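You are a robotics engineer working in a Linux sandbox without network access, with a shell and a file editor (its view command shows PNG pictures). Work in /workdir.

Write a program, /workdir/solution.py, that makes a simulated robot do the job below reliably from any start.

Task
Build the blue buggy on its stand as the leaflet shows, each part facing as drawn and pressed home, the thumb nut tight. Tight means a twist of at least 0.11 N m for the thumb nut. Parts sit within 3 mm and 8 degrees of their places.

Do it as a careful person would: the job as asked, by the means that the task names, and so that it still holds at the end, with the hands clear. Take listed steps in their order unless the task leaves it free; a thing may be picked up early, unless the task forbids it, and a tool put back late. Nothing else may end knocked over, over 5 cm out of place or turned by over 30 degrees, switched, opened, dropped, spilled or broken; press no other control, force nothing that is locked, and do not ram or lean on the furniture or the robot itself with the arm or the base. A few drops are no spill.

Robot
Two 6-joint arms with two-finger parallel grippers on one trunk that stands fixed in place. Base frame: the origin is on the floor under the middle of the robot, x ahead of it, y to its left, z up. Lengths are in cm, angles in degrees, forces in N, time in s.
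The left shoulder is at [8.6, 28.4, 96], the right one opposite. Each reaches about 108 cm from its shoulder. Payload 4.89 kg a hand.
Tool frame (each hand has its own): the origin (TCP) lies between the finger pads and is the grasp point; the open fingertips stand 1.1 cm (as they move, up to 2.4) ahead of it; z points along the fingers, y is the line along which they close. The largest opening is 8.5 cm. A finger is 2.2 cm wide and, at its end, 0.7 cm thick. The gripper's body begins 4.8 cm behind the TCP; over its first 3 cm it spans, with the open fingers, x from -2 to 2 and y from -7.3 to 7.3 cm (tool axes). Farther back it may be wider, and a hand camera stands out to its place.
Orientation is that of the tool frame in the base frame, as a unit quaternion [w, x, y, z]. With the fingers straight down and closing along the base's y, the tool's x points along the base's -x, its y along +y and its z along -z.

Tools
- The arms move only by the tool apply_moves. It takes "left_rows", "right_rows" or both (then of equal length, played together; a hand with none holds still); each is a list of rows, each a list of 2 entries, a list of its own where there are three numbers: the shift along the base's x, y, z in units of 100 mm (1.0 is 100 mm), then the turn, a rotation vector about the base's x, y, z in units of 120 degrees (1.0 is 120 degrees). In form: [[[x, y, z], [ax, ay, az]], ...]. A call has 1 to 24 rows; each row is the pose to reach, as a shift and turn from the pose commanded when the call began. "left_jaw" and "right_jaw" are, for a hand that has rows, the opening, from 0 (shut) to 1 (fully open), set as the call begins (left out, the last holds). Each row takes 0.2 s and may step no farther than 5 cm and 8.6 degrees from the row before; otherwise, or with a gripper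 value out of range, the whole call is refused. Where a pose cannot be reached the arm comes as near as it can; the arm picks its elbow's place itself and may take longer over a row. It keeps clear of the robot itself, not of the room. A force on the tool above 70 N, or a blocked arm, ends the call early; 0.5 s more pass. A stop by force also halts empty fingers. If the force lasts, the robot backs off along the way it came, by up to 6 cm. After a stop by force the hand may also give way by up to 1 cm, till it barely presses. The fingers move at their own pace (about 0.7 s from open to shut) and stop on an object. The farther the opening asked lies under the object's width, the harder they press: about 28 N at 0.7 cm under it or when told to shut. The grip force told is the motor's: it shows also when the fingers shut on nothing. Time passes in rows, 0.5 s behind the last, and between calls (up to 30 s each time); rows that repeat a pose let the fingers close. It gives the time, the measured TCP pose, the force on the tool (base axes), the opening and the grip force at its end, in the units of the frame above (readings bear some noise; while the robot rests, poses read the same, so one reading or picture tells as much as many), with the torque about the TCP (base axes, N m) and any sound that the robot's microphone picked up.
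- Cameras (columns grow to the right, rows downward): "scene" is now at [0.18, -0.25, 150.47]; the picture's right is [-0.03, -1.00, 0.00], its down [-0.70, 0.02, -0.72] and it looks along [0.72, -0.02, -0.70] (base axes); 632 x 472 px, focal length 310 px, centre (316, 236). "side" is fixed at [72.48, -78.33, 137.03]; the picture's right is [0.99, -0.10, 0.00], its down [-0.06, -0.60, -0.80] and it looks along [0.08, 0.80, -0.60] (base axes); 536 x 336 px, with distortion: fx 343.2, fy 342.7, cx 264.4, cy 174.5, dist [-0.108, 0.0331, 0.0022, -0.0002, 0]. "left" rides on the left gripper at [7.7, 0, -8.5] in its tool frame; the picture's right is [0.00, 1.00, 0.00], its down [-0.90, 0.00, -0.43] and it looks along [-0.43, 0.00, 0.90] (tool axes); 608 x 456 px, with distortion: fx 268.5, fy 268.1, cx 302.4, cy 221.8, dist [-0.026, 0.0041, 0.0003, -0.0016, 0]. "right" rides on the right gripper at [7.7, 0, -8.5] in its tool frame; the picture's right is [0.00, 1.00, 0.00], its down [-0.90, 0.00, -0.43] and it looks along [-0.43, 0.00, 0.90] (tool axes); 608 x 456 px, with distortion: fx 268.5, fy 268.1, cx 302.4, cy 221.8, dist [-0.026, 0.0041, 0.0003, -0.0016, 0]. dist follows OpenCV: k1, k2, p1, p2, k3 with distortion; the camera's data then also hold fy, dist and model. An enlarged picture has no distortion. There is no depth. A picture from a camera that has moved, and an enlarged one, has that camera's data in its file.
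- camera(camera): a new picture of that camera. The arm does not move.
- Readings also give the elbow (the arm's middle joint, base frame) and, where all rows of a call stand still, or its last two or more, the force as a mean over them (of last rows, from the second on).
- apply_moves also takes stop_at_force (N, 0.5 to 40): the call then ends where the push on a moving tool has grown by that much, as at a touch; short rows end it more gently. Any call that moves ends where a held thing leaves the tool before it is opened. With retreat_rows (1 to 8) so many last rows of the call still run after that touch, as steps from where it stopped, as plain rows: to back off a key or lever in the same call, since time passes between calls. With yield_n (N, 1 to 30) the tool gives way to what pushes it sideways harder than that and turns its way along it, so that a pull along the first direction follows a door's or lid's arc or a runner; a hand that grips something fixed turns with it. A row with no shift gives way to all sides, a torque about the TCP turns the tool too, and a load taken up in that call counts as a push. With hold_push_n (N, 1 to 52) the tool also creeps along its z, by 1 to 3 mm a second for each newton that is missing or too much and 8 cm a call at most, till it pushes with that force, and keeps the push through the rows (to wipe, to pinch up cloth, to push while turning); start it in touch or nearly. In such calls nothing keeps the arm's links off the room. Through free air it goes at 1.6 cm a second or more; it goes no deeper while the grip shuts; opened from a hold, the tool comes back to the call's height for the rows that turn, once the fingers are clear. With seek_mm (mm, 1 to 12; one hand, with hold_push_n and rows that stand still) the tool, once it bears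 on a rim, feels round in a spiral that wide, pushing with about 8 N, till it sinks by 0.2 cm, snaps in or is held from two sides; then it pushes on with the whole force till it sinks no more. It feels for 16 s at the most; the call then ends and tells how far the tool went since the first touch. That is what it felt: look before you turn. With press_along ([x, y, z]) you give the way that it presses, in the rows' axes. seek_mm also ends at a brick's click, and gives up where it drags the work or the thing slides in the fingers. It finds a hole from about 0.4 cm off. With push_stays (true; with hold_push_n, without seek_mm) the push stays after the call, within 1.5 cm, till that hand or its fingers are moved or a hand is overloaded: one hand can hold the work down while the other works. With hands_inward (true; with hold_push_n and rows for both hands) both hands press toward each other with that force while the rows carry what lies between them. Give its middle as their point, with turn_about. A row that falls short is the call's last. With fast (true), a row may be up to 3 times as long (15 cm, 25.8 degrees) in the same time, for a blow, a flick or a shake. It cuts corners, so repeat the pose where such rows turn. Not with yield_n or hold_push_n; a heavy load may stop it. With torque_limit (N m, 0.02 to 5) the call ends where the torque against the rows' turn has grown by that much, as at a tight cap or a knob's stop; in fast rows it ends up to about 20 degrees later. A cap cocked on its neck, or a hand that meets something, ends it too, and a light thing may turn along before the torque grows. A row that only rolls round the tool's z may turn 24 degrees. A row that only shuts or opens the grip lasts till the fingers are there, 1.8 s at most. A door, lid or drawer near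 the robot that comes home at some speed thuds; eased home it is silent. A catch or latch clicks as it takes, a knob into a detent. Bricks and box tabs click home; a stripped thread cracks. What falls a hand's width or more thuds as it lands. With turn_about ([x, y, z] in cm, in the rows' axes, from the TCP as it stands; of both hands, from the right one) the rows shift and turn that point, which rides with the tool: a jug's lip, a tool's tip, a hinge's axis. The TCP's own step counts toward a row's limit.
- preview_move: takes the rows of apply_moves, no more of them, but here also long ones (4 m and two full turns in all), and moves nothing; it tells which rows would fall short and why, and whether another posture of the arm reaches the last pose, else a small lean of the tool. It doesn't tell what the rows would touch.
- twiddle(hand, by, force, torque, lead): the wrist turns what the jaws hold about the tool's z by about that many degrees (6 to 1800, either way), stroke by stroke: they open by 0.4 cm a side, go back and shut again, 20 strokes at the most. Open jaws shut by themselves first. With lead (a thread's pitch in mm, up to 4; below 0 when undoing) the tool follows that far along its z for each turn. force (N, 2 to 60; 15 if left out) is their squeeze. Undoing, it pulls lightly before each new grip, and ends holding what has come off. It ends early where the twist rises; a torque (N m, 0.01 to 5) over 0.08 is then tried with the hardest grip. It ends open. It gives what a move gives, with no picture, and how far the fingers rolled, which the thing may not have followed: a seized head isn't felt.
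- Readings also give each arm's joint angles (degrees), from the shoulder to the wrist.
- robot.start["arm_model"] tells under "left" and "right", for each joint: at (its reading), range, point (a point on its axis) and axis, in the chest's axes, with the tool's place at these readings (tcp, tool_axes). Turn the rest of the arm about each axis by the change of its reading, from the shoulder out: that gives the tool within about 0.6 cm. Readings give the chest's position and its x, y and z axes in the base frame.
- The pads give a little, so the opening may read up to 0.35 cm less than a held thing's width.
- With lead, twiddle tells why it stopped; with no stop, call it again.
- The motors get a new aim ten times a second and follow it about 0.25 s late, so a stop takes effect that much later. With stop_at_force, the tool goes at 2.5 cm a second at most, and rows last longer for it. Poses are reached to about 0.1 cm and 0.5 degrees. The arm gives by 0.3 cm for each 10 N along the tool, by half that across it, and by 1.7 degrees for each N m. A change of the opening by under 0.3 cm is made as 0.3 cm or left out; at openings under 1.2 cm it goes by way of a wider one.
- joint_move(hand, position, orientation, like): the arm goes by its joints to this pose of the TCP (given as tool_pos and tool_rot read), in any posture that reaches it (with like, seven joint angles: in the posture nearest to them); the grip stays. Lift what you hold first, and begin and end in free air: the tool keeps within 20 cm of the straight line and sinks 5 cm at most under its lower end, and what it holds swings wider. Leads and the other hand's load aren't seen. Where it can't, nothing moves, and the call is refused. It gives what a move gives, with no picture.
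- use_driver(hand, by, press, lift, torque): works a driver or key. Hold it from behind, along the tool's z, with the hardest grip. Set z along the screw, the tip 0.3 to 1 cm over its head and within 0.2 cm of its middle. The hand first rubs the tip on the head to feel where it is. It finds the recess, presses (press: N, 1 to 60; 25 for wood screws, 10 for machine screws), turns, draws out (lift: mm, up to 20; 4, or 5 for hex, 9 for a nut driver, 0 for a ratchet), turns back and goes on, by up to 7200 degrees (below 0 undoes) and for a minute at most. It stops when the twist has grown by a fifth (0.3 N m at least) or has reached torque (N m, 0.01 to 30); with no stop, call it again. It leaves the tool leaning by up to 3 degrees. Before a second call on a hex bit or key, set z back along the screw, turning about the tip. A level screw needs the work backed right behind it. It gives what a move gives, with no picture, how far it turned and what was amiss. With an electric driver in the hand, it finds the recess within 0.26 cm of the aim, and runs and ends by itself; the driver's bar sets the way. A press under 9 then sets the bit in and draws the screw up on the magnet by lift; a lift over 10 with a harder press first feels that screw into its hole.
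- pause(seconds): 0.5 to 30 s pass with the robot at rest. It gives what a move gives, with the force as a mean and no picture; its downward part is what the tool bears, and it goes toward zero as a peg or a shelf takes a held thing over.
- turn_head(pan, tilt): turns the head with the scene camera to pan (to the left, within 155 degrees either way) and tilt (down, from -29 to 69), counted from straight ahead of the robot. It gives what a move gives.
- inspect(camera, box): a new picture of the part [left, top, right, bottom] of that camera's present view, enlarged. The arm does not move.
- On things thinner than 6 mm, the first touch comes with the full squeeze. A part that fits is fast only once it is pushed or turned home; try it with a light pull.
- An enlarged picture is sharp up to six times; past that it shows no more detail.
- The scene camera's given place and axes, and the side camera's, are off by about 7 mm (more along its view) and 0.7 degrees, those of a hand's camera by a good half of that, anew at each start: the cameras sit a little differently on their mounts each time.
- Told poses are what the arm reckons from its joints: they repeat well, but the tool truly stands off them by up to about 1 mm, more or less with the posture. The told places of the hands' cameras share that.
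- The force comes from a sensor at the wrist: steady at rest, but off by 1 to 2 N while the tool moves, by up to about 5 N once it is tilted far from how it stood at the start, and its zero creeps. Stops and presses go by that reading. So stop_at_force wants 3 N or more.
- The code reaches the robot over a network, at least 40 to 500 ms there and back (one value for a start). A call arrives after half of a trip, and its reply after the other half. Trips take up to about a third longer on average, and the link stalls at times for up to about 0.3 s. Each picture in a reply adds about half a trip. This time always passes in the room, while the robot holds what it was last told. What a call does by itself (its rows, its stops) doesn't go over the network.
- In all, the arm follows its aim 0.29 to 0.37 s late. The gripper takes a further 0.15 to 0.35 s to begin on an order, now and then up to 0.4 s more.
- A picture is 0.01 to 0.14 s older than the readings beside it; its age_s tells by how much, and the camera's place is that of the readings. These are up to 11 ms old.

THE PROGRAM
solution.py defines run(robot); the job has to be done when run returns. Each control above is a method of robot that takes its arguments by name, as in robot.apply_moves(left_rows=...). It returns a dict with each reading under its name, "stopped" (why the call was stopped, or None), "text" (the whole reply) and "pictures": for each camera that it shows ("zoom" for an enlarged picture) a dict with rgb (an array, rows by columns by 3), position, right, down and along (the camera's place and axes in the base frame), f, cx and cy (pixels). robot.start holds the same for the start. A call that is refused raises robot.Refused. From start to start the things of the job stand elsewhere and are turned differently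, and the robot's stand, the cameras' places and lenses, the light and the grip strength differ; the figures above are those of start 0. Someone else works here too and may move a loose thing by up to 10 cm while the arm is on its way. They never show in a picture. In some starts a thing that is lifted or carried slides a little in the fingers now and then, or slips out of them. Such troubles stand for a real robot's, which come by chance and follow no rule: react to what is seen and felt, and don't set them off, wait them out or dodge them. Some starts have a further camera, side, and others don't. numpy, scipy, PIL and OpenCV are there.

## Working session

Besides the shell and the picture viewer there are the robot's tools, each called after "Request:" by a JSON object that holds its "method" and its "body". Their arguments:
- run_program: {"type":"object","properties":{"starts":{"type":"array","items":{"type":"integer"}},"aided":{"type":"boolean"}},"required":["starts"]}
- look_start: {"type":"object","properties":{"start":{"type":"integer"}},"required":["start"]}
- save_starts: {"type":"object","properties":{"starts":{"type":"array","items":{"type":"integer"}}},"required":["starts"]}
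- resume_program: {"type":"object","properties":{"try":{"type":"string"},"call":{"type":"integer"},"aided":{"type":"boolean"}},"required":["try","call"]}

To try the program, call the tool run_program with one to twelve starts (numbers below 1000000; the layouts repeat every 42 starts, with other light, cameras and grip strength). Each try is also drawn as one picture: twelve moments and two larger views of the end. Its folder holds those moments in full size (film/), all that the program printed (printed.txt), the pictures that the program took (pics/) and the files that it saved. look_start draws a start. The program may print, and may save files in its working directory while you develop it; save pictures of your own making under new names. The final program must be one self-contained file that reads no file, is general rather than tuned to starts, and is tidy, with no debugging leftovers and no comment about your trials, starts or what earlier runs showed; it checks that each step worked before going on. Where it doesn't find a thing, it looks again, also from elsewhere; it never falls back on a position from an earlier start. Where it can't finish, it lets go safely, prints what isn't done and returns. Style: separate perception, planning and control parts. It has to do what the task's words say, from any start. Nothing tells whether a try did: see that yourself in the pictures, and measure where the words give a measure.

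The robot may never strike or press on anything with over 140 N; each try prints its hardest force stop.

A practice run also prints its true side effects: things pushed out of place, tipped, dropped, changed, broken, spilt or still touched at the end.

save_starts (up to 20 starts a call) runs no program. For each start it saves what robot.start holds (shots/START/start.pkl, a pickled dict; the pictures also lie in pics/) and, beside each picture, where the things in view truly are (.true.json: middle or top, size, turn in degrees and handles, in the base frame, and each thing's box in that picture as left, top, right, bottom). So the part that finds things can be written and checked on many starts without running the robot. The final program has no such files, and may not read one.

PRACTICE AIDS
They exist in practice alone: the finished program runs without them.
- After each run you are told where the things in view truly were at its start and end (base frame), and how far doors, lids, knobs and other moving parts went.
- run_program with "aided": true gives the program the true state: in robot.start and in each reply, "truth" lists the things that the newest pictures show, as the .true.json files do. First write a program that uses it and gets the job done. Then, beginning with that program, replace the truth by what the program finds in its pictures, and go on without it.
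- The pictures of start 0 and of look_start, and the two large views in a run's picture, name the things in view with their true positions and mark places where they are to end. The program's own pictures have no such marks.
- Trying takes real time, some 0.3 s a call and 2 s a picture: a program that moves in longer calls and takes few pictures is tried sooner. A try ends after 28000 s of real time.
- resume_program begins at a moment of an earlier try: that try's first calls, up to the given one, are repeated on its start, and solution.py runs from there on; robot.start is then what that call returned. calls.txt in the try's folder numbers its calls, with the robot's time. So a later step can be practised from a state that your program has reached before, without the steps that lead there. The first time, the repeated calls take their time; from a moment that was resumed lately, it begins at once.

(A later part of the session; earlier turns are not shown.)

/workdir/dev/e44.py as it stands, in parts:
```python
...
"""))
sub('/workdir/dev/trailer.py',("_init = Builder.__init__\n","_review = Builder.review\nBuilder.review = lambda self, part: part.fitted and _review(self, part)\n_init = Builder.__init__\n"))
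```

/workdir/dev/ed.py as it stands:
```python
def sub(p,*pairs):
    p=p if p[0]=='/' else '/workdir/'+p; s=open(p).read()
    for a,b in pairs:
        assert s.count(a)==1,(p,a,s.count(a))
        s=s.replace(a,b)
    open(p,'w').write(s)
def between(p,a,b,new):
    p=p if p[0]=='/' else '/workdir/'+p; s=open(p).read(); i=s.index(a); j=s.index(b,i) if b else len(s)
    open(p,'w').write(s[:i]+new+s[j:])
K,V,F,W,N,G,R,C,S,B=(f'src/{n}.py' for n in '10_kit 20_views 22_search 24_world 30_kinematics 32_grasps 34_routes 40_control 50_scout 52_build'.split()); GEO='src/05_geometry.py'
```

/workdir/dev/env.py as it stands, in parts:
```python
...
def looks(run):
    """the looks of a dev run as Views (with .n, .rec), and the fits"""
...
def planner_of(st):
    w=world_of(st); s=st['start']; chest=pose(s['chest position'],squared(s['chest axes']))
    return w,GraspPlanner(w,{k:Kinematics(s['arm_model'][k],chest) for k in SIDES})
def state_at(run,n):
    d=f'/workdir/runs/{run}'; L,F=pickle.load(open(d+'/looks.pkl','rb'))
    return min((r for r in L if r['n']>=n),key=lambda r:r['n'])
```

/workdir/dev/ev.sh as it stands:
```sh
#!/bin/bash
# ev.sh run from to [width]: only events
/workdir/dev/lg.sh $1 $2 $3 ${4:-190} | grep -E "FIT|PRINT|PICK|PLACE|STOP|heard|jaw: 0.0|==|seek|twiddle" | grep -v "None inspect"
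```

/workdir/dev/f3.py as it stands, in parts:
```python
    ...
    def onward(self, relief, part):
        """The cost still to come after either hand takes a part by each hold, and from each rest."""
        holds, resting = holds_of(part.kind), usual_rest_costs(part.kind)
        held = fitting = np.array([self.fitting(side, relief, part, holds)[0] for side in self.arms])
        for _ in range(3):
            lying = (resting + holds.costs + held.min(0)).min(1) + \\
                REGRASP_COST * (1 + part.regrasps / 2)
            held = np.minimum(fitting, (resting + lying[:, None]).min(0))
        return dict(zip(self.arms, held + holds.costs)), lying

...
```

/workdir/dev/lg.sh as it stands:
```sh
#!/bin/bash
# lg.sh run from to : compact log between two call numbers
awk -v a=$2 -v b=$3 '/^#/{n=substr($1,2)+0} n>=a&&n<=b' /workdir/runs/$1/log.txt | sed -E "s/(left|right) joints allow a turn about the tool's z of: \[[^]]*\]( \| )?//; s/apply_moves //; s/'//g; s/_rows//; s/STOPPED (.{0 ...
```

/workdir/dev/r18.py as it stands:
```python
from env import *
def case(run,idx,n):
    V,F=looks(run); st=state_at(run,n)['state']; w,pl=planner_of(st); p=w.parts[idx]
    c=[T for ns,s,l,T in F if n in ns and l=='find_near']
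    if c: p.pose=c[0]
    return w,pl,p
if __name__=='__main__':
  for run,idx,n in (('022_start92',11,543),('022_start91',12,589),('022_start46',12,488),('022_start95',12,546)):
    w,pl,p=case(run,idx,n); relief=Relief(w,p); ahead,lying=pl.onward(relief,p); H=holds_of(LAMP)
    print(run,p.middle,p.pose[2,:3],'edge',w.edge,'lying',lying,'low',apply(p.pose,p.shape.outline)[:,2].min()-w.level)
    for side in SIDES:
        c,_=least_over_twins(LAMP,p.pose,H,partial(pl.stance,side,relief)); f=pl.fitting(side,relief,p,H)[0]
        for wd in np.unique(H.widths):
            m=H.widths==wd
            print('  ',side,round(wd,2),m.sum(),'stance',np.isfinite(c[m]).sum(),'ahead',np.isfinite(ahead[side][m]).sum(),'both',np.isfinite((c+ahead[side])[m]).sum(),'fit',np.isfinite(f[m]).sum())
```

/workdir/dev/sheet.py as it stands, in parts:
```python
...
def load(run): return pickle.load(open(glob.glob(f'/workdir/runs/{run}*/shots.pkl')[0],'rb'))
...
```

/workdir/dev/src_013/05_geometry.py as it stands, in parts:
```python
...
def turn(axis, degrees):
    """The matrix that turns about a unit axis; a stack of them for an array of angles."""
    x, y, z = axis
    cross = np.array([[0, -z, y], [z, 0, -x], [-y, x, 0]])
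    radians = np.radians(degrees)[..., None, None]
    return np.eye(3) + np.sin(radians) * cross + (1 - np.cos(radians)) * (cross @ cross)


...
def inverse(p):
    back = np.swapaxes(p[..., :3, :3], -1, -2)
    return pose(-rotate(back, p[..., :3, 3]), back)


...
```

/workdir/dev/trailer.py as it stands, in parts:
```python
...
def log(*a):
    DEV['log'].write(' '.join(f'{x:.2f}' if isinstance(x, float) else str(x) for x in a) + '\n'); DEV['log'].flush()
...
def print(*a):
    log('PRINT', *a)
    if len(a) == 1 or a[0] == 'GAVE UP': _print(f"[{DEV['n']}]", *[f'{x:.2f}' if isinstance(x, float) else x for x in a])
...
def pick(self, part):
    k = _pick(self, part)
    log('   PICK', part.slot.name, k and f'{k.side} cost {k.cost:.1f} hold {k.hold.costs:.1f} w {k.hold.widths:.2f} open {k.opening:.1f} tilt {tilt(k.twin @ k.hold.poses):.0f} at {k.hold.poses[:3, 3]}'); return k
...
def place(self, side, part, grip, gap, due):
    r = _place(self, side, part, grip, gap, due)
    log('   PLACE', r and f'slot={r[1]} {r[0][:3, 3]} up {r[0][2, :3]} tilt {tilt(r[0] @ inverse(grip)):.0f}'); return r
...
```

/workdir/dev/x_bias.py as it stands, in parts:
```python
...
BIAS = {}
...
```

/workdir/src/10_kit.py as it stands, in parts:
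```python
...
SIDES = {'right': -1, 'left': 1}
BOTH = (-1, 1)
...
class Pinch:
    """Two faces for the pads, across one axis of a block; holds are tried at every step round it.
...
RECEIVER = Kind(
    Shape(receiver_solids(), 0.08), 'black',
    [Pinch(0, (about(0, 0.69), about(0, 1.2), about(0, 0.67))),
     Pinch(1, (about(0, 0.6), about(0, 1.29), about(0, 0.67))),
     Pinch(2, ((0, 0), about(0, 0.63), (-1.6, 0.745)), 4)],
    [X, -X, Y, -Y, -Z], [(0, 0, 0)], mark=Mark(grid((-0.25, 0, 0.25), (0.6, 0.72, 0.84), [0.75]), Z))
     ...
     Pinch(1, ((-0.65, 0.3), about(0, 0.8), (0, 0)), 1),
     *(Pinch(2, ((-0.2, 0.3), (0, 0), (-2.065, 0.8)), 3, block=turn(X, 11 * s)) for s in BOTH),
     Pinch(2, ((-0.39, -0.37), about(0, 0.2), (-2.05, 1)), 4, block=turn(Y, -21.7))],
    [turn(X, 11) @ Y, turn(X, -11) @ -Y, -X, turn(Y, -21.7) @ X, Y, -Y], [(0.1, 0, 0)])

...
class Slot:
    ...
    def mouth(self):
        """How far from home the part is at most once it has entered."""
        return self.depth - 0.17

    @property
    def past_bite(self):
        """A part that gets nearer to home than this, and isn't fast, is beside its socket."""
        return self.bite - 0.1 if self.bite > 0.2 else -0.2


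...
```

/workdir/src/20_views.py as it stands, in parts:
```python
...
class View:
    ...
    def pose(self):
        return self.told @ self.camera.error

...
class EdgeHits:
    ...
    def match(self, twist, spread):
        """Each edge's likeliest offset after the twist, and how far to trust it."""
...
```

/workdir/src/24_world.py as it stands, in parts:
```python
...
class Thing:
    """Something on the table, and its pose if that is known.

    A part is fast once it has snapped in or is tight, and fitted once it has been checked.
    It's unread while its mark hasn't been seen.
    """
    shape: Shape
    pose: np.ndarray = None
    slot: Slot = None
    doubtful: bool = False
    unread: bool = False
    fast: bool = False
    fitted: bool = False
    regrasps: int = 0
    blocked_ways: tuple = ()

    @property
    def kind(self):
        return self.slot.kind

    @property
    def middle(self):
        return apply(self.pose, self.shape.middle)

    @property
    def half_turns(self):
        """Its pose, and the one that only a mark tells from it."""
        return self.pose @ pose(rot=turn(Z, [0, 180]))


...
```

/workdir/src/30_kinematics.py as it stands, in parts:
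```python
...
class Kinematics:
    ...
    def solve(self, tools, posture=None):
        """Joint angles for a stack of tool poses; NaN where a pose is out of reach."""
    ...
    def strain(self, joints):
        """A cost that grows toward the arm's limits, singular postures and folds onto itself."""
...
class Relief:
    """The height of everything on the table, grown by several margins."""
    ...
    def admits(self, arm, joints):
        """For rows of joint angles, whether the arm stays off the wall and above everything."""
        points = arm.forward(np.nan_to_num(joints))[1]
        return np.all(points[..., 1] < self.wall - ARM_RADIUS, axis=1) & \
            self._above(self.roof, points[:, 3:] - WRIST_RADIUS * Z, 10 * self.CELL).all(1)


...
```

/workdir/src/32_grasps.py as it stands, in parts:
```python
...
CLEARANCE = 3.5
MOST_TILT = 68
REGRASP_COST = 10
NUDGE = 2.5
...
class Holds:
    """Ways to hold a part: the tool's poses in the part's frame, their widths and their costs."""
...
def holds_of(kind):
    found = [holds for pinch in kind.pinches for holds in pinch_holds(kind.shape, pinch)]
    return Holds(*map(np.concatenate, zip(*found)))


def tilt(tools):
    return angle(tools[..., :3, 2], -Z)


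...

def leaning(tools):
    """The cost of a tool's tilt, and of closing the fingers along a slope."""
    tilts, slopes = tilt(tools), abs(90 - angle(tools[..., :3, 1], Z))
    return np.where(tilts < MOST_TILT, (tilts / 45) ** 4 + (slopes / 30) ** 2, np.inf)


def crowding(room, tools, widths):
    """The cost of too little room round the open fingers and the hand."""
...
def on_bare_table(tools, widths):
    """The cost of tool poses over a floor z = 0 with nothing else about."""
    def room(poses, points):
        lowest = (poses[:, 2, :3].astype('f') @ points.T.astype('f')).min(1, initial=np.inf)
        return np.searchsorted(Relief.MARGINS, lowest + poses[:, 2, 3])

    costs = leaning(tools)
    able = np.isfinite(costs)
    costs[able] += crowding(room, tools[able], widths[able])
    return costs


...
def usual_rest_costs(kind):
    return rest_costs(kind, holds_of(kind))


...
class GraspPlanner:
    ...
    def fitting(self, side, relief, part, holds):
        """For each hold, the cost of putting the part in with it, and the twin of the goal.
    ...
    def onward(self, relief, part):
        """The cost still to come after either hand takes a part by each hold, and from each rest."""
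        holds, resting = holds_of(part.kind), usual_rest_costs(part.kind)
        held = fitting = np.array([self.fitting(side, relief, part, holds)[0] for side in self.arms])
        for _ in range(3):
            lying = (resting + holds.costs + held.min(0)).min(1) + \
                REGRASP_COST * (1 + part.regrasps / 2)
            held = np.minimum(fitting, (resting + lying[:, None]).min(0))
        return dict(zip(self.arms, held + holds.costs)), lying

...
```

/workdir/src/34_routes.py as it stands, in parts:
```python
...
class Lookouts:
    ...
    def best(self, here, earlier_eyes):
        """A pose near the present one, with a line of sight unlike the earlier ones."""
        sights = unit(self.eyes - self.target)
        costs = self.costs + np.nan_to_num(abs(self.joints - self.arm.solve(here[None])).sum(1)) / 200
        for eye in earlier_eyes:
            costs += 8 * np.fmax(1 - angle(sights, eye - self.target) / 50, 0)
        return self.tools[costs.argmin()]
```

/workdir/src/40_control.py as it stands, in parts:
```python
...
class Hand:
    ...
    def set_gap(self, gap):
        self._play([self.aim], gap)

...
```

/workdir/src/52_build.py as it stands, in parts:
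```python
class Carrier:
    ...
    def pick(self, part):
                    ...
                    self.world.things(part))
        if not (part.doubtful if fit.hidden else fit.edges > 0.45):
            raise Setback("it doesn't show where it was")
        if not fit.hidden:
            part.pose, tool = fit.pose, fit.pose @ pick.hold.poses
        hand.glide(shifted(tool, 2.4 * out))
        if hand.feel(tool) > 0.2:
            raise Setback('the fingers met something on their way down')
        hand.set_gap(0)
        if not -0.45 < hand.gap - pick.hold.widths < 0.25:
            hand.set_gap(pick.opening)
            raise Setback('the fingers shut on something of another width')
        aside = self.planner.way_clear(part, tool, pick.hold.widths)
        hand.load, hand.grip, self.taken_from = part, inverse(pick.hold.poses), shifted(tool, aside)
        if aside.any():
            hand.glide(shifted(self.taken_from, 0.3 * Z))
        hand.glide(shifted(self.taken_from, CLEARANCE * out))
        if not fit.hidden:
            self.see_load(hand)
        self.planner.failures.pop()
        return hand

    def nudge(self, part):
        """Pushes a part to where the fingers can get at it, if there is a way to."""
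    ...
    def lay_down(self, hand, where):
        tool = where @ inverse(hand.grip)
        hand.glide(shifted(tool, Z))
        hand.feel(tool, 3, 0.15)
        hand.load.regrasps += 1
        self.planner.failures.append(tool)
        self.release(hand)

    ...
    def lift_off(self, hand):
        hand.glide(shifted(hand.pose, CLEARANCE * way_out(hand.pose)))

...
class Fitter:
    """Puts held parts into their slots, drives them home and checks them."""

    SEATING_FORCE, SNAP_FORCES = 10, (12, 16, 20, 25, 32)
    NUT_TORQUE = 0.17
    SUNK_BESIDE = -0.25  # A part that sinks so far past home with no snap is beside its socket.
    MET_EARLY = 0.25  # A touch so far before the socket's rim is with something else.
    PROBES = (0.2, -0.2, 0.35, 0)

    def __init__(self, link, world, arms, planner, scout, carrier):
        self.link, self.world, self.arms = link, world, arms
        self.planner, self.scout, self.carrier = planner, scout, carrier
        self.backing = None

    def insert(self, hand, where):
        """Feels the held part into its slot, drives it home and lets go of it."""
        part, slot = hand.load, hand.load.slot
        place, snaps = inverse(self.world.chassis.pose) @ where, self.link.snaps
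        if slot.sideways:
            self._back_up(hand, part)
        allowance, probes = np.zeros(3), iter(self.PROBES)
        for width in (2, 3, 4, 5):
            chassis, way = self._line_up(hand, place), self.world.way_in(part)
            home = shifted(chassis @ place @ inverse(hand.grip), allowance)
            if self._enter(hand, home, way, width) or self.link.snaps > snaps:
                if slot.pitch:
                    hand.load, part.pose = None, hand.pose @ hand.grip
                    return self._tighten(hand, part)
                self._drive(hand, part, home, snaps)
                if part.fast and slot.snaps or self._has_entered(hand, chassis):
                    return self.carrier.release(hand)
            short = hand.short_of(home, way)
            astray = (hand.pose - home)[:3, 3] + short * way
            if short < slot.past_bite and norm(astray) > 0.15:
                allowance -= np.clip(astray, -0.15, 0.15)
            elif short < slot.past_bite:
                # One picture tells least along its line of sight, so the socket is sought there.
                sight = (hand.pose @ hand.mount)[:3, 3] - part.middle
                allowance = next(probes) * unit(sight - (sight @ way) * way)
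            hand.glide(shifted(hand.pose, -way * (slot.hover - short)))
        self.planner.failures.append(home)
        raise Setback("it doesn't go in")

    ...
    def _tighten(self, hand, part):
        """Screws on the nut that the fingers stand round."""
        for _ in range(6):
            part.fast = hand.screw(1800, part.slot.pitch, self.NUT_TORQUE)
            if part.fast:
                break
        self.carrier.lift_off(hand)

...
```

```bash
cd /workdir; grep -n "rests" src/*.py | cut -c1-170; sed -n '/^def find_loose/,/^def find_in_hand/p' src/24_world.py
```

```text
src/10_kit.py:205:    It is told from afar by its key paint. It lies still with one of its rests turned upward.
src/10_kit.py:212:    rests: list
src/24_world.py:239:    rotations = np.concatenate([any_rotation()[::2], spins(part.kind.rests, 10)])
src/32_grasps.py:119:    """For each of a part's rests and each hold, the cost of standing the hand there."""
src/32_grasps.py:121:                     for up in kind.rests])
src/32_grasps.py:150:    """Chooses holds that bring a part to its slot, by way of rests on the table if need be."""
src/32_grasps.py:283:        flat, brink = rest_pose(kind.shape, kind.rests[rest]), self.world.edge + kind.shape.radius
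def find_loose(views, part, world):
    """Fits of a part at the places where its key paint shows and no known thing explains it."""
    others, shape, fits = world.things(part), part.shape, []
    rotations = np.concatenate([any_rotation()[::2], spins(part.kind.rests, 10)])
    for view in views:
        scale = view.scale(view.on_level(view.size / 2, world.level))
        chance = unexplained(view, part.kind.key_paint, others)
        places = view.on_level(grid(*map(np.arange, chance.shape))[:, ::-1], world.level + 1)
        chance *= world.within_work_area(places).reshape(chance.shape)
        labels, _ = ndimage.label(chance > 0.5)
        vast = np.bincount(labels.ravel()) > 12 * (shape.radius * scale) ** 2
        chance[ndimage.binary_dilation(vast[labels] & (labels > 0), iterations=4)] = 0
        for pixel in blobs(chance, 0.3 * shape.radius * scale, 3):
            floor = world.floor_under(view.on_level(pixel, world.level + STAND_HEIGHT + 1))
            if floor < world.level + STAND_HEIGHT:
                floor = world.floor_under(view.on_level(pixel, world.level + 1))
            fits.append(finder(shape).lying([view], view.on_level(pixel, floor + 1),
                                            0.6 + 0.4 * shape.radius, rotations, [floor], 6, others))
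    distinct = []
    for fit in sorted(fits, key=lambda fit: -fit.score):
        if fit.score > 0.6 and not overlaps(shape, fit.pose, others) and \
                all(apart(fit.pose, other.pose)[0] > 2.5 for other in distinct):
            distinct.append(fit)
    return distinct


def find_near(views, part, world):
    """The best fit of a part, in any posture, near where it's believed to be."""
    others, floors = world.things(part), world.floors_near(part.middle)
    believed = judge_lying(views, part.shape, part.pose, 0.3, floors[0], others)
    searched = finder(part.shape).lying(views, part.middle, 1.8, any_rotation(), floors, 14, others)
    return searched if searched.score > believed.score + 0.03 else believed


def mark_strength(view, mark, where, others):
    """From 1 where a part at this pose shows its mark to -1 where it lacks it; 0 if hidden."""
    spots = apply(where, mark.spots)
    seen = view.shows(spots, others)
    if seen.mean() < 0.4 or unit(view.eye - spots.mean(0)) @ where[:3, :3] @ mark.facing < 0.25:
        return 0.0
    colours = colour_features(view.sample(view.project(spots[None, seen]))[0] / view.camera.white)
    if not mark.spoked:
        return min(np.mean(colours @ turn(Z, PAINT_COLOURS['orange'][0]) @ X) / 0.1 - 1, 1)
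    bright, half = colours[:, 2], len(spots) // 12
    ripple = bright[half:-half] - (bright[2 * half:] + bright[:-2 * half]) / 2
    return min(abs(ripple).mean() / 0.065 - 1, 1)


def read_mark(views, part, world):
    """Gives a marked part the half turn that it may need; tells whether the pictures show which."""
    if part.kind.mark is None:
        return True
    kept, turned = (sum(mark_strength(view, part.kind.mark, where, world.things(part))
                        for view in views) for where in part.half_turns)
    if turned > kept + 0.4:
        part.pose = part.half_turns[1]
    return abs(kept - turned) > 0.4


def find_in_hand(view, part, tool, grip, others):
```

```bash
cd /workdir; dev/ev.sh 024_start127 185 250 190; echo; grep -E "PICK|PLACE|PRINT|=====" runs/024_start143/log.txt | sed -n '/install battery/,/install dist/p' | grep -v "force\|left [0-9a]" | cut -c1-150
```

```text
   FIT pick nut [187] e0.75 p0.78 n190 [ 79.61 -19.49  75.29] up [-0.    0.02  1.  ] [-0.02 -0.    0.02 -0.5  -0.    0.02]
#190 350.4 {right: 1, right_jaw: 0.0} -> [79.61, -19.55, 77.61] F[0.1, 0.0, 0.5] gap 2.28  
   FIT find_in_hand nut [192] e0.80 p0.77 n157 [ 79.56 -19.5   78.85] up [-0.    0.01  1.  ] [ 0.05 -0.03  0.03 -0.17  0.04 -0.  ]
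   PLACE slot=True [82.15 -0.02 82.66] up [-0.  0.  1.] tilt 0
   FIT find_in_hand nut [196] e0.71 p0.74 n156 [82.05 -0.06 84.63] up [ 0.   -0.01  1.  ] [-0.01 -0.09  0.12 -0.14 -0.02 -0.01]
   FIT find_in_hand nut [197] e0.76 p0.74 n156 [82.05 -0.05 84.69] up [ 0.   -0.01  1.  ] [ 0.    0.02  0.04 -0.22  0.03 -0.01]
   FIT _line_up chassis [197] e0.73 p0.48 n297 [78.25  0.05 80.53] up [-0.  0.  1.] [-0.    0.07  0.02  0.02  0.    0.01]
#199 368.0 {right: 11, stop_at_force: 4} -> [82.09, 0.14, 85.44] F[-0.1, -0.5, 1.3] gap 2.28 STOPPED stopped in row 8 (right hand): force
PRINT thumb nut left 0.83
#200 369.7 {right: 9, stop_at_force: 8} -> [82.09, 0.15, 85.44] F[-0.1, -0.4, 1.5] gap 2.28 STOPPED stopped in row 6 (right hand): force
PRINT thumb nut left after push 0.83
#201 388.0 twiddle {hand: right, by: 1800, force: 20, torque: 0.17, lead: 0.8} -> [82.1, 0.13, 85.18] F[-0.1, -0.1, 1.0] gap 0.0 STOP strokes: 1
#202 390.1 twiddle {hand: right, by: 1800, force: 20, torque: 0.17, lead: 0.8} -> [82.1, 0.13, 85.18] F[-0.2, -0.1, 1.0] gap 0.0 STOP strokes: 0
#203 392.3 twiddle {hand: right, by: 1800, force: 20, torque: 0.17, lead: 0.8} -> [82.1, 0.13, 85.18] F[-0.1, -0.4, 0.8] gap 0.0 STOP strokes: 0
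#204 394.5 twiddle {hand: right, by: 1800, force: 20, torque: 0.17, lead: 0.8} -> [82.1, 0.13, 85.18] F[-0.2, -0.3, 0.9] gap 0.0 STOP strokes: 0
#205 396.7 twiddle {hand: right, by: 1800, force: 20, torque: 0.17, lead: 0.8} -> [82.1, 0.13, 85.18] F[-0.1, -0.3, 1.1] gap 0.0 STOP strokes: 0
#206 398.9 twiddle {hand: right, by: 1800, force: 20, torque: 0.17, lead: 0.8} -> [82.1, 0.13, 85.18] F[-0.2, -0.4, 0.9] gap 0.0 STOP strokes: 0
   FIT track_chassis chassis [209, 211] e0.64 p0.54 n598 [78.31 -0.   80.49] up [-0. -0.  1.] [ 0.06  0.01 -0.02 -0.    0.15 -0.02]
   FIT _check nut [209, 211] e0.21 p0.04 n407 [81.79 -0.01 83.32] up [-0.03 -0.05  1.  ] [-0.32 -0.06  0.06 -2.31  2.33 -0.16]
   FIT _check nut [209, 211] e0.18 p0.03 n406 [82.09  0.13 82.81] up [0.04 0.11 0.99] [-0.14  0.11  0.44  5.84 -3.25 -0.2 ]
PRINT thumb nut: it doesnt show in its place
== locate thumb nut
   FIT find_near nut [213, 216] e0.31 p0.60 n466 [80.25 -0.38 81.  ] up [-0.4  -0.81 -0.44] [  -2.1    -0.44   -2.62 -118.7   -59.76   74.15]
   FIT find_near nut [213, 216, 218] e0.61 p0.81 n692 [80.   -0.01 79.92] up [ 0.49 -0.33 -0.8 ] [ -0.18   0.37  -1.17  63.59 -23.12  52.75]
   MISFIT thumb nut [ -2.49   2.15 143.47] [  -2.3     0.01   -2.94   -1.99 -143.46    0.17]
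   PICK thumb nut None
PRINT thumb nut: the fingers cant get at it
== locate thumb nut
   FIT find_near nut [220, 222] e0.68 p0.84 n518 [79.97 -0.06 79.95] up [-0.04  0.59 -0.8 ] [ -0.03  -0.05   0.03  76.49  -0.22 103.73]
   MISFIT thumb nut [ -2.46   2.18 143.49] [  -2.33   -0.04   -2.91    0.28 -143.5     0.09]
   PICK thumb nut right cost 37.7 hold 3.6 w 2.38 open 3.0 tilt 1 at [ 0.   -1.72 -1.86]
   FIT pick nut [224] e0.73 p0.77 n280 [79.97 -0.02 79.96] up [ 0.  -0.6 -0.8] [-0.01  0.03  0.    0.22  0.03 -0.09]
#227 455.8 {right: 1, right_jaw: 0.0} -> [79.55, -0.07, 82.28] F[-0.5, -0.7, 0.7] gap 2.32  
   FIT find_in_hand nut [229] e0.81 p0.83 n222 [79.91 -0.05 83.47] up [-0.   -0.59 -0.8 ] [-0.02  0.05 -0.02 -0.09  0.18  0.07]
   PLACE slot=False [ 79.06 -18.7   75.73] up [ 0. -1.  0.] tilt 54
#231 469.6 {right: 11} -> [79.89, -15.67, 87.43] F[-0.2, -1.4, 1.7] gap 0.0 STOPPED stopped in row 9 (right hand): the held thing left the tool; the commanded pose is now the measured one he
PRINT thumb nut: it has slipped out of the fingers
#232 470.4 {right: 1, right_jaw: 0.0} -> [79.89, -15.65, 87.42] F[0.0, -0.7, 1.4] gap 0.0  
== locate thumb nut
   FIT find_near nut [235, 239] e0.28 p0.33 n504 [ 77.43 -12.74  77.54] up [-0.38 -0.7  -0.61] [ -1.51   1.87   1.88 -33.6   26.64 -74.05]
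   FIT find_near nut [246, 249] e0.65 p0.82 n516 [ 77.73 -10.84  75.25] up [-0.01 -0.01 -1.  ] [   0.06   -0.15   -0.27 -175.31   36.11   -0.46]
   PICK thumb nut right cost 49.6 hold 3.2 w 2.38 open 3.9 tilt 1 at [ 0.    0.6  -2.51]

===== install battery pack from call 336 real 1397
   PICK battery pack right cost 17.9 hold 1.8 w 5.60 open 7.1 tilt 45 at [1.62 0.   1.62]
   PLACE slot=False [76.95 -3.06 76.04] up [0. 0. 1.] tilt 45
   PICK battery pack left cost 3.8 hold 1.3 w 1.90 open 3.4 tilt 0 at [0.   0.   2.74]
   PLACE slot=True [86.6   9.93 80.13] up [ 0. -0.  1.] tilt 0
===== install receiver from call 385 real 1547
   PICK receiver right cost 40.0 hold 6.9 w 2.35 open 3.3 tilt 0 at [ 2.12 -0.3  -0.43]
   PLACE slot=False [73.54 -7.17 75.33] up [1. 0. 0.] tilt 0
   PICK receiver right cost 38.5 hold 0.4 w 2.58 open 4.1 tilt 1 at [2.1 0.  0. ]
   PLACE slot=False [73.54 -9.17 75.33] up [1. 0. 0.] tilt 0
   PICK receiver right cost 43.7 hold 0.5 w 2.58 open 4.1 tilt 16 at [2.22 0.   0.6 ]
   PLACE slot=False [ 72.29 -24.18  74.72] up [1. 0. 0.] tilt 15
   PICK receiver right cost 48.6 hold 1.8 w 2.58 open 4.1 tilt 7 at [ 2.48  0.   -0.33]
   PLACE slot=False [73.54 -7.17 75.33] up [1. 0. 0.] tilt 8
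   PICK receiver right cost 53.6 hold 1.9 w 2.58 open 4.1 tilt 8 at [ 2.4   0.   -0.59]
   PLACE slot=False [ 72.27 -25.07  74.72] up [1. 0. 0.] tilt 8
   PICK receiver right cost 58.7 hold 0.5 w 2.58 open 4.1 tilt 14 at [ 2.22  0.   -0.6 ]
   PLACE slot=False [70.54 -8.17 75.33] up [1. 0. 0.] tilt 15
   PICK receiver right cost 63.3 hold 0.8 w 2.58 open 4.1 tilt 1 at [2.3 0.  0. ]
   PLACE slot=False [ 71.54 -10.17  75.33] up [1. 0. 0.] tilt 0
   PICK receiver right cost 68.7 hold 0.5 w 2.58 open 4.1 tilt 16 at [2.22 0.   0.6 ]
   PLACE slot=False [ 72.53 -11.06  75.33] up [1. 0. 0.] tilt 15
   PICK receiver right cost 73.6 hold 1.8 w 2.58 open 4.1 tilt 7 at [ 2.48  0.   -0.33]
   PLACE slot=False [ 72.29 -24.18  74.72] up [1. 0. 0.] tilt 8
   PICK receiver right cost 79.5 hold 2.4 w 2.58 open 4.1 tilt 29 at [ 2.44  0.   -0.37]
   PLACE slot=False [ 72.29 -24.18  74.72] up [1. 0. 0.] tilt 30
   PICK receiver right cost 84.6 hold 2.4 w 2.58 open 4.1 tilt 31 at [2.44 0.   0.37]
   PLACE slot=False [73.54 -9.17 75.33] up [1. 0. 0.] tilt 30
   PICK receiver right cost 89.0 hold 2.1 w 2.58 open 4.1 tilt 21 at [ 2.47  0.   -0.05]
   PLACE slot=False [73.54 -9.17 75.33] up [1. 0. 0.] tilt 22
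   PICK receiver left cost 94.2 hold 0.8 w 2.58 open 4.1 tilt 1 at [2.3 0.  0. ]
   PLACE slot=False [73.54 -9.17 75.33] up [1. 0. 0.] tilt 0
   PICK receiver left cost 100.0 hold 0.8 w 2.58 open 4.1 tilt 16 at [2.3  0.   0.31]
   PLACE slot=False [71.54 -9.17 75.33] up [1. 0. 0.] tilt 15
   PICK receiver left cost 23.6 hold 3.6 w 2.58 open 3.2 tilt 68 at [1.39 0.   2.57]
   PLACE slot=True [78.8   9.93 80.87] up [ 0. -0.  1.] tilt 22
PRINT BIAS receiver -0.2583310066588359
===== install distance sensor from call 687 real 2269
```

```bash
cd /workdir; grep -E "^#20[12] " runs/024_start127/log.txt | cut -c1-520; cat runs/02[0-4]_*/log.txt | grep -E "^PRINT thumb nut left -?[0-9]" | awk '{print $NF}' | sort -g | tr '\n' ' '; echo; grep -E "find_near rec" runs/024_start143/log.txt | sed -n 2,5p | cut -c1-150; cd dev; cat > r32.py <<'EOF'
from r18 import *
import re
ns=[int(m[1]) for m in re.finditer(r'find_near receiver \[\d+, (?:\d+, )?(\d+)\]',open('../runs/024_start143/log.txt').read())]
V,F=looks('024_start143')
for n in ns[1:6]:
    st=state_at('024_start143',n)['state']; w,pl=planner_of(st); p=w.parts[9]; p.pose=[T for k,s,l,T in F if n in k and l=='find_near'][-1]
    relief=Relief(w,p); H=holds_of(RECEIVER); ahead,lying=pl.onward(relief,p)
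    print(n,p.middle,'z axis',p.pose[:3,2],'lying',lying)
    for side in SIDES:
        f=pl.fitting(side,relief,p,H)[0]; u=usual_rest_costs(RECEIVER)[0]; best=np.argsort(f+u)[:3]; best=best[np.isfinite((f+u)[best])]
        tools=p.pose@H.poses[best]; arm=pl.arms[side]; j=arm.solve(tools)
        if len(best): print('  ',side,'fit',f[best],'rest',u[best],'tilt',tilt(tools),'strain',arm.strain(j),'admits',relief.admits(arm,j),'crowd',crowding(relief.room,tools,H.widths[best]))
EOF
python3 r32.py
```

```text
#201 388.0 twiddle {'hand': 'right', 'by': 1800, 'force': 20, 'torque': 0.17, 'lead': 0.8} -> [82.1, 0.13, 85.18] F[-0.1, -0.1, 1.0] gap 0.0 STOPPED the grip shut on nothing fingers rolled: 30.0 | strokes: 1
#202 390.1 twiddle {'hand': 'right', 'by': 1800, 'force': 20, 'torque': 0.17, 'lead': 0.8} -> [82.1, 0.13, 85.18] F[-0.2, -0.1, 1.0] gap 0.0 STOPPED the jaws are shut, and hold nothing fingers rolled: 0.0 | strokes: 0
0.39 0.40 0.41 0.42 0.42 0.43 0.43 0.43 0.45 0.45 0.45 0.45 0.45 0.46 0.46 0.46 0.46 0.46 0.47 0.47 0.47 0.47 0.47 0.47 0.48 0.48 0.48 0.48 0.48 0.48 0.49 0.49 0.49 0.49 0.49 0.49 0.50 0.50 0.50 0.50 0.50 0.50 0.51 0.51 0.51 0.52 0.52 0.53 0.54 0.54 0.73 0.74 0.76 0.83 0.86 0.86 0.90 0.92 0.92 0.99 
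   FIT find_near receiver [401, 404] e0.78 p0.56 n790 [73.91 -7.28 75.41] up [ 1.   -0.02 -0.01] [-0.04 -0.16  0.05 -0.65 -0.88 -0.58]
   FIT find_near receiver [419, 422] e0.78 p0.58 n745 [73.97 -9.09 75.38] up [ 1.   -0.   -0.02] [-0.02 -0.    0.    0.05 -1.07  0.24]
   FIT find_near receiver [439, 442] e0.79 p0.60 n739 [ 72.65 -24.06  74.79] up [ 1.   -0.01 -0.02] [-0.08 -0.01  0.01 -0.15 -1.35 -0.18]
   FIT find_near receiver [458, 461] e0.78 p0.55 n800 [73.93 -7.06 75.41] up [ 1.   -0.   -0.01] [-0.04 -0.02  0.03 -0.03 -0.7   0.5 ]
404 [73.91 -7.28 75.41] z axis [-0.97 -0.25 -0.01] lying [31.77 23.2  44.65 44.65 39.8 ]
   left fit [10.59 14.72 10.98] rest [ 7.56  5.76 11.06] tilt [68.24 68.24 68.24] strain [0.16 0.16 0.16] admits [ True  True  True] crowd [2.5 0.7 6. ]
422 [73.97 -9.09 75.38] z axis [-0.97 -0.26 -0.02] lying [31.77 23.2  44.65 44.65 39.8 ]
   left fit [10.59 14.72 10.98] rest [ 7.56  5.76 11.06] tilt [68.62 68.62 68.62] strain [0.16 0.16 0.16] admits [ True  True  True] crowd [2.5 0.7 6. ]
442 [ 72.65 -24.06  74.79] z axis [-0.97 -0.26 -0.02] lying [31.77 23.2  44.65 44.65 39.8 ]
   left fit [10.59 14.72 10.98] rest [ 7.56  5.76 11.06] tilt [68.41 68.41 68.41] strain [0.34 0.34 0.34] admits [ True  True  True] crowd [6.  2.5 6. ]
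461 [73.93 -7.06 75.41] z axis [-0.96 -0.27 -0.01] lying [31.77 23.2  44.65 44.65 39.8 ]
   left fit [10.59 14.72 10.98] rest [ 7.56  5.76 11.06] tilt [68.23 68.23 68.23] strain [0.15 0.16 0.16] admits [ True  True  True] crowd [2.5 0.7 2.5]
480 [ 72.67 -25.09  74.83] z axis [-1.   -0.01 -0.01] lying [31.77 23.2  44.65 44.65 39.8 ]
   left fit [10.59 14.72 10.98] rest [ 7.56  5.76 11.06] tilt [68.2 68.2 68.2] strain [0.32 0.33 0.33] admits [ True  True  True] crowd [2.5 2.5 2.5]
```

```bash
cd /workdir; cat > dev/ins6.py <<'EOF'
import re,glob,sys,numpy as np
for f in sorted(sum((glob.glob(f'runs/{b}_*/log.txt') for b in sys.argv[1:]),[])):
    name=None
    for l in open(f):
        l=l.strip()
        m=re.match(r'PRINT BIAS (.*) (\S+)$',l)
        if m: name=m[1] if m[2]!='None' else None; name and print(f"\n{f.split('/')[1][4:]:9s} {name[-8:]:8s} {float(m[2]):+.2f}",end=' ')
        if l.startswith('====='): name=None
        if not name: continue
        m=re.search(r'went since the first touch: \[([^\]]*)\]',l)
        if m: print('w'+m[1].replace(' ','').rsplit(',',1)[0],end=' ')
        m=re.match(r'PRINT (.*?) left (after push |after seek )?(-?[\d.]+)$',l)
        if m and name in m[1] and 'force' not in m[1]: print((m[2] or '|L').split()[-1][:2 if not m[2] else 1]+m[3],end=' ')
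        m=re.match(r'PRINT (.*?) force (\d+) (\w+) left (-?[\d.]+)$',l)
        if m and name in m[1]: print(f'{m[2]}{m[3][0]}{m[4]}',end=' ')
        m=re.match(r'PRINT .*?: (.*)',l)
        if m: print('<'+m[1][-16:]+'>',end=' ')
EOF
python3 dev/ins6.py 024 | sort -k2,2 -k3,3g | cut -c1-330
```

```text
start20   e sensor +0.21 |L-0.01 |L0.03 |L0.54 p0.35 12T0.04 
start57   e sensor +0.21 |L0.01 |L-0.00 |L0.56 p0.39 12F0.27 16T-0.00 
start20   eft lamp -0.21 |L0.91 p0.91 w0.08,0.18 s0.09 12T0.06 
start20   ght lamp -0.28 |L0.88 p0.88 w-0.25,-0.21 s0.33 12T0.05 
start20   r shield -0.23 |L0.04 |L0.53 p0.44 w-0.17,-0.29 s0.48 12F0.24 16T0.04 
start57   r shield +0.24 |L0.07 |L0.03 |L0.53 p0.45 w-0.06,-0.25 s0.32 12F0.28 16T0.01 
start20   receiver -0.24 |L0.03 |L0.56 p0.37 12F0.30 16T0.01 
start57   receiver -0.24 |L0.63 p0.69 w0.02,-0.02 s0.24 12T-0.02 
start127  e sensor +0.22 |L0.57 p0.51 w0.13,-0.26 s-0.30 |L0.50 p0.31 12T-0.05 
start130  e sensor -0.20 |L0.54 p0.34 12T-0.03 
start134  e sensor -0.22 |L0.02 |L0.52 p0.37 12T0.05 
start137  e sensor -0.30 |L0.01 |L0.53 p0.37 12T-0.03 
start139  e sensor +0.27 |L-0.00 |L0.02 |L0.09 |L0.02 <it doesn't go in> |L0.13 12F0.13 16F0.13 20F0.12 25F-0.58 32F-1.46 <w in the fingers> |L0.83 p0.66 w-0.13,0.06 s0.26 12T0.09 
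start143  e sensor +0.29 |L0.03 |L-0.03 |L0.05 |L-0.01 <it doesn't go in> |L0.53 p0.33 12T-0.05 
start147  e sensor +0.23 |L0.02 |L-0.02 |L0.05 |L0.04 <it doesn't go in> |L0.04 |L0.01 |L0.57 p0.35 12T0.01 
start149  e sensor -0.23 |L-0.01 |L0.53 p0.31 12T-0.01 
start151  e sensor -0.24 |L0.04 |L0.59 p0.55 w-0.05,-0.01 s0.14 12T-0.06 
start153  e sensor +0.24 |L-0.04 |L-0.01 |L0.57 p0.52 w-0.09,-0.18 s0.28 12T0.00 
start134  eft lamp -0.28 |L0.79 p0.79 w-0.13,-0.22 s0.29 12T-0.05 <right lamp.> 
start149  eft lamp -0.24 |L0.84 p0.84 w-0.18,-0.41 s0.26 12T-0.02 
start153  eft lamp -0.24 |L0.76 p0.76 w-0.16,0.09 s0.23 12T-0.11 
start130  ght lamp -0.23 |L0.81 p0.80 w-0.04,0.07 s0.25 12T-0.08 
start137  ght lamp -0.29 |L0.81 p0.81 w0.06,-0.28 s0.15 12T-0.01 
start147  ght lamp +0.24 |L0.90 p0.89 w-0.08,-0.06 s0.24 12F0.33 16F0.31 20F0.24 25F0.15 <t of the fingers> <of another width> |L0.68 p0.44 12T0.10 
start153  ght lamp -0.25 |L0.85 p0.83 w0.02,0.03 s0.74 <d in the fingers> |L0.66 p0.49 12F0.37 16T-0.01 
start127  r shield -0.28 |L0.44 p0.33 12F0.11 16T-0.11 
start130  r shield -0.20 |L0.07 |L0.56 p0.51 w-0.04,0.14 s0.35 12F0.35 16T0.12 16T-0.00 
start134  r shield +0.29 |L0.03 |L0.03 |L0.57 p0.46 w-0.24,-0.05 s0.07 12T-0.03 
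start137  r shield -0.30 |L0.02 |L0.53 p0.51 w-0.15,-0.29 s0.49 12F0.32 16T-0.01 
start139  r shield -0.20 |L0.07 |L0.48 p0.44 w-0.17,-0.24 s0.38 12F0.19 16F0.01 20T-0.10 
start143  r shield +0.21 |L-0.00 |L0.01 |L0.51 p0.43 w-0.11,-0.06 s0.00 12T-0.05 
start147  r shield -0.21 |L-0.03 |L0.53 p0.54 w-0.05,-0.34 s0.39 12F0.25 16T-0.04 
start149  r shield -0.28 |L0.02 |L0.50 p0.44 w-0.2,-0.07 s0.39 12F0.38 16T0.10 16T-0.01 
start151  r shield +0.23 |L-0.00 |L-0.02 |L0.50 p0.45 w-0.08,-0.3 s0.30 12F0.27 16T0.07 
start153  r shield +0.27 |L0.05 |L0.01 |L0.52 p0.44 w-0.06,-0.25 s0.39 12F0.26 16T-0.02 
start139  receiver -0.29 |L0.14 |L0.60 p0.46 w0.15,0.07 s0.04 12T-0.00 
start149  receiver -0.27 |L0.03 |L0.57 p0.51 w-0.14,0.02 s0.23 12F0.22 16T-0.04 
start127  receiver -0.26 |L-0.00 |L0.55 p0.33 12T0.05 
start143  receiver -0.26 |L0.04 |L0.60 p0.43 12T0.07 
start147  receiver -0.25 |L0.01 |L0.53 p0.38 12F0.25 16T-0.01 
start130  receiver -0.23 |L0.03 |L0.76 p0.44 w-0.06,0.23 s0.13 12T-0.10 
start151  receiver -0.23 |L0.02 |L0.55 p0.50 w-0.06,0.09 s0.12 12F0.11 16T-0.17 
start134  receiver -0.21 |L0.01 |L0.53 p0.34 12T0.03 
start137  receiver +0.25 |L0.07 |L0.15 |L0.58 p0.38 12F0.30 16T0.02 
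start153  receiver +0.25 |L0.03 |L-0.00 |L0.57 p0.40 12F0.32 16T0.03 
```

```bash
cd /workdir; for r in 139 147; do grep -E "PICK|PLACE|PRINT|FIT (find_in|_line)" runs/024_start$r/log.txt | grep -v "force" | sed -n '/BIAS dist/,/PICK right lamp/p' | cut -c1-150 | sed -n '1,4p;/go in/,$p' | head -24; echo; done
```

```text
PRINT BIAS distance sensor 0.2729054864406743
   FIT find_in_hand sensor [483] e0.72 p0.69 n374 [74.4   4.92 82.12] up [ 0.   -0.01  1.  ] [-0.01  0.   -0.01 -0.02  0.13 -0.01]
   FIT _line_up chassis [483] e0.69 p0.73 n205 [83.43  4.87 80.53] up [0. 0. 1.] [ 0.06 -0.05 -0.08  0.06 -0.06  0.1 ]
PRINT distance sensor left -0.00
PRINT distance sensor: it doesn't go in
   PICK distance sensor left cost 19.0 hold 1.0 w 4.50 open 6.0 tilt 67 at [0.88 0.   2.12]
   FIT find_in_hand sensor [525] e0.82 p0.46 n372 [83.74 23.18 78.8 ] up [1. 0. 0.] [-0.05  0.1  -0.09 -0.    0.02 -0.1 ]
   PLACE slot=True [74.86  4.92 80.91] up [ 0. -0.  1.] tilt 22
   FIT find_in_hand sensor [532] e0.76 p0.71 n373 [74.47  4.92 82.04] up [ 0.01 -0.    1.  ] [-0.03 -0.   -0.01 -0.05  0.1   0.02]
   FIT find_in_hand sensor [533] e0.76 p0.73 n373 [74.44  4.91 82.04] up [ 0.01 -0.    1.  ] [-0.02 -0.   -0.01 -0.04  0.09  0.02]
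   FIT _line_up chassis [533] e0.69 p0.69 n206 [83.43  4.89 80.53] up [0. 0. 1.] [ 0.07 -0.03 -0.09  0.07 -0.06  0.09]
PRINT distance sensor left 0.13
   FIT find_in_hand sensor [543] e0.30 p0.18 n150 [74.58  4.81 79.57] up [-0.69  0.    0.72] [-0.25 -0.    0.29 -0.02 43.84  0.11]
   FIT find_in_hand sensor [545] e0.45 p0.31 n330 [76.    4.84 81.44] up [0.66 0.   0.75] [  0.53   0.03  -0.15   0.4  -41.13   0.11]
PRINT distance sensor: it doesn't show in the fingers
   PICK distance sensor left cost 21.3 hold 0.7 w 4.50 open 6.0 tilt 68 at [0.93 0.   1.45]
   FIT find_in_hand sensor [568] e0.83 p0.41 n361 [83.34 24.59 78.84] up [ 1.  0. -0.] [-0.05  0.11 -0.04 -0.01  0.07  0.15]
   PLACE slot=True [74.86  4.92 80.91] up [ 0. -0.  1.] tilt 22
   FIT find_in_hand sensor [575] e0.71 p0.64 n360 [74.49  4.89 82.12] up [0. 0. 1.] [-0.01 -0.    0.   -0.02  0.16  0.03]
   FIT find_in_hand sensor [576] e0.68 p0.63 n358 [74.48  4.89 82.12] up [0. 0. 1.] [ 0.   -0.   -0.   -0.02  0.17  0.03]
   FIT _line_up chassis [576] e0.67 p0.65 n201 [83.4   4.76 80.53] up [0. 0. 1.] [ 0.03 -0.15 -0.08  0.07 -0.06  0.17]
PRINT distance sensor left 0.83
PRINT distance sensor left after push 0.66
PRINT distance sensor left after seek 0.26

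PRINT BIAS distance sensor 0.23262662958046582
   FIT find_in_hand sensor [502] e0.67 p0.71 n374 [69.35 -0.09 82.08] up [-0.  0.  1.] [-0.03 -0.   -0.01 -0.01  0.18  0.03]
   FIT _line_up chassis [502] e0.72 p0.67 n193 [78.3  -0.05 80.49] up [ 0. -0.  1.] [ 0.   -0.04 -0.02 -0.01 -0.02  0.01]
PRINT distance sensor left 0.02
PRINT distance sensor: it doesn't go in
   PICK distance sensor right cost 14.6 hold 1.5 w 4.50 open 6.0 tilt 60 at [1.15 0.   1.99]
   FIT find_in_hand sensor [543] e0.78 p0.62 n375 [ 76.08 -14.86  78.78] up [ 1. -0.  0.] [-0.03 -0.01 -0.06 -0.07  0.03 -0.12]
   PLACE slot=True [69.8  -0.03 80.82] up [0. 0. 1.] tilt 30
   FIT find_in_hand sensor [549] e0.70 p0.77 n376 [69.29 -0.1  82.1 ] up [-0.07 -0.    1.  ] [-0.12  0.   -0.    0.02  4.38  0.03]
   FIT find_in_hand sensor [550] e0.69 p0.75 n377 [69.26 -0.1  82.08] up [-0.07 -0.    1.  ] [-0.04  0.   -0.02 -0.02 -0.23  0.01]
   FIT _line_up chassis [550] e0.72 p0.67 n191 [78.29 -0.06 80.47] up [ 0. -0.  1.] [-0.   -0.04 -0.05 -0.02 -0.03  0.  ]
   FIT find_in_hand sensor [552] e0.69 p0.71 n378 [69.37 -0.1  82.04] up [ 0.01 -0.    1.  ] [-0.02 -0.   -0.01 -0.04 -0.21  0.02]
   FIT _line_up chassis [552] e0.71 p0.61 n208 [78.28 -0.04 80.48] up [ 0. -0.  1.] [-0.02 -0.02 -0.03 -0.02 -0.02  0.  ]
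PRINT distance sensor left 0.04
   FIT find_in_hand sensor [556] e0.71 p0.74 n376 [69.42 -0.06 82.04] up [0.   0.01 1.  ] [-0.02  0.   -0.01  0.02 -0.17  0.01]
   FIT _line_up chassis [556] e0.72 p0.65 n208 [78.22 -0.04 80.5 ] up [ 0. -0.  1.] [-0.08 -0.03 -0.01 -0.02 -0.01  0.01]
PRINT distance sensor left 0.01
   FIT find_in_hand sensor [560] e0.70 p0.73 n376 [69.55 -0.13 81.99] up [0.   0.01 1.  ] [-0.01 -0.   -0.01 -0.03 -0.11 -0.  ]
   FIT _line_up chassis [560] e0.72 p0.61 n209 [78.24 -0.03 80.47] up [ 0. -0.  1.] [-0.06 -0.02 -0.04 -0.01 -0.03  0.  ]
PRINT distance sensor left 0.57
PRINT distance sensor left after push 0.35
   PICK right lamp right cost 17.4 hold 3.7 w 1.73 open 3.2 tilt 29 at [ 0.04 -2.38  1.07]
```

```bash
cd /workdir; cat > /tmp/e3.py <<'EOF'
import sys; sys.path.insert(0,'/workdir/dev')
from ed import *
sub(G,
("MOST_TILT = 68\n","MOST_TILT, TILT_RESERVE = 71, 3\n"),
('''def leaning(tools):
''','''def leaning(tools, reserve=0):
'''),
("np.where(tilts < MOST_TILT, ","np.where(tilts < MOST_TILT - reserve, "),
("""    costs = leaning(tools)
    able = np.isfinite(costs)
""","""    costs = leaning(tools, TILT_RESERVE)
    able = np.isfinite(costs)
"""),
("""        holds, resting = holds_of(part.kind), usual_rest_costs(part.kind)
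""","""        holds, resting = holds_of(part.kind), usual_rest_costs(part.kind)
        missed = sum(2 * (holds.widths == width) for width in part.missed_widths)
        holds = Holds(holds.poses, holds.widths, holds.costs + missed)
        tried = sum(1 + (np.array(part.kind.rests) @ up > 0.95) for up in part.laid)
"""),
("""            lying = (resting + holds.costs + held.min(0)).min(1) + \\
                REGRASP_COST * (1 + part.regrasps / 2)
""","""            lying = (resting + holds.costs + held.min(0)).min(1) + REGRASP_COST * (1 + tried / 3)
"""))
sub(W,
("""    It's unread while its mark hasn't been seen.
""","""    It's unread while its mark hasn't been seen. It keeps a record of which way up it has been
    laid down, of the widths of holds that have failed, and of the ways that pushes didn't go.
"""),
("    regrasps: int = 0\n","    laid: tuple = ()\n    missed_widths: tuple = ()\n"))
sub(B,
("        hand.load.regrasps += 1\n","        hand.load.laid += (where[2, :3],)\n"),
("""        hand.set_gap(0)
        if not -0.45 <""","""        hand.set_gap(0)
        part.missed_widths += (pick.hold.widths,)
        if not -0.45 <"""),
("""        self.planner.failures.pop()
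        return hand
""","""        self.planner.failures.pop()
        part.missed_widths = part.missed_widths[:-1]
        return hand
"""),
("    PROBES = (0.2, -0.2, 0.35, 0)\n","    SEEK_WIDTHS, PROBES = (2, 3, 4, 5, 5), (0.2, -0.2, -0.38, 0.38, 0)\n"),
("for width in (2, 3, 4, 5):","for width in self.SEEK_WIDTHS:"),
("""            if part.fast:
                break
        self.carrier.lift_off(hand)""","""            if part.fast or hand.gap < hand.EMPTY:
                break
        self.carrier.lift_off(hand)"""),
)
s=open(B).read().replace('slot.past_bite','slot.too_deep'); open(B,'w').write(s)
sub(K,
("        return self.depth - 0.17\n","        return self.depth - (0.35 if self.pitch else 0.17)\n"),
('''    def past_bite(self):
        """A part that gets nearer to home than this, and isn't fast, is beside its socket."""
        return self.bite - 0.1 if self.bite > 0.2 else -0.2
''','''    def too_deep(self):
        """A part that meets nothing till it's so near to home is beside its socket."""
        return 0.28 if self.bite > 0.2 else -0.2
'''),
("""     *(Pinch(2, ((-0.2, 0.3), (0, 0), (-2.065, 0.8)), 3, block=turn(X, 11 * s)) for s in BOTH),
""","""     Pinch(2, ((-0.2, 0.3), (0, 0), (-2.05, 0.8)), 3),
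     *(Pinch(2, ((-0.2, 0.3), (0, 0), (-2.065, 0.8)), 4, block=turn(X, 11 * s)) for s in BOTH),
"""),
("""-X, turn(Y, -21.7) @ X, Y, -Y], [(0.1, 0, 0)])""","""-X, turn(Y, -21.7) @ X, Y, -Y, Z], [(0.1, 0, 0)])"""))
EOF
python3 /tmp/e3.py; grep -n "regrasps" src/*.py dev/trailer.py; cd dev; cat > r33.py <<'EOF'
from r18 import *
for run,idx,n in (('024_start134',11,601),('024_start139',12,634),('024_start143',9,404)):
    w,pl,p=case(run,idx,n); t=time.time()
    k=pl.pick(p); print(run,p.pose[2,:3],k.side,round(k.cost,1),'w',k.hold.widths,'hold',round(k.hold.costs,1),'tilt',round(tilt(k.twin@k.hold.poses)),k.hold.poses[:3,3],'lying',pl.onward(Relief(w,p),p)[1])
    p.pose=k.twin; where,slot=pl.place(k.side,p,inverse(k.hold.poses),k.hold.widths,True); print('   ->',slot,where[:3,3],where[2,:3],round(tilt(where@k.hold.poses)),round(time.time()-t))
    if not slot:
        p.pose=where; k=pl.pick(p); print('   ',k.side,round(k.cost,1),'w',k.hold.widths,'hold',round(k.hold.costs,1),'tilt',round(tilt(k.twin@k.hold.poses)),k.hold.poses[:3,3])
EOF
python3 r33.py
```

```text
024_start134 [-1.  0. -0.] right 14.4 w 1.6 hold 1.3 tilt 45 [-1.97  0.    0.95] lying [23.56 18.13 24.32 24.11 24.47 20.32 10.3 ]
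   -> False [ 77.73 -35.07  76.08] [0. 0. 1.] 45 3
    right 0.3 w 1.73 hold 0.2 tilt 0 [ 0.04 -0.3   1.94]
024_start139 [-1.   -0.    0.01] left 25.6 w 1.6 hold 1.2 tilt 8 [-2.3   0.   -0.28] lying [18.13 23.56 24.32 24.12 20.32 24.47 10.3 ]
   -> False [81.38 -8.61 75.57] [-1.  0.  0.] 8 2
    right 14.4 w 1.6 hold 1.3 tilt 45 [-1.97  0.    0.95]
024_start143 [ 1.   -0.02 -0.01] left 23.0 w 2.58 hold 3.6 tilt 68 [1.39 0.   2.57] lying [31.77 23.2  44.65 44.65 39.8 ]
   -> True [78.8   9.93 80.87] [ 0. -0.  1.] 22 1
```

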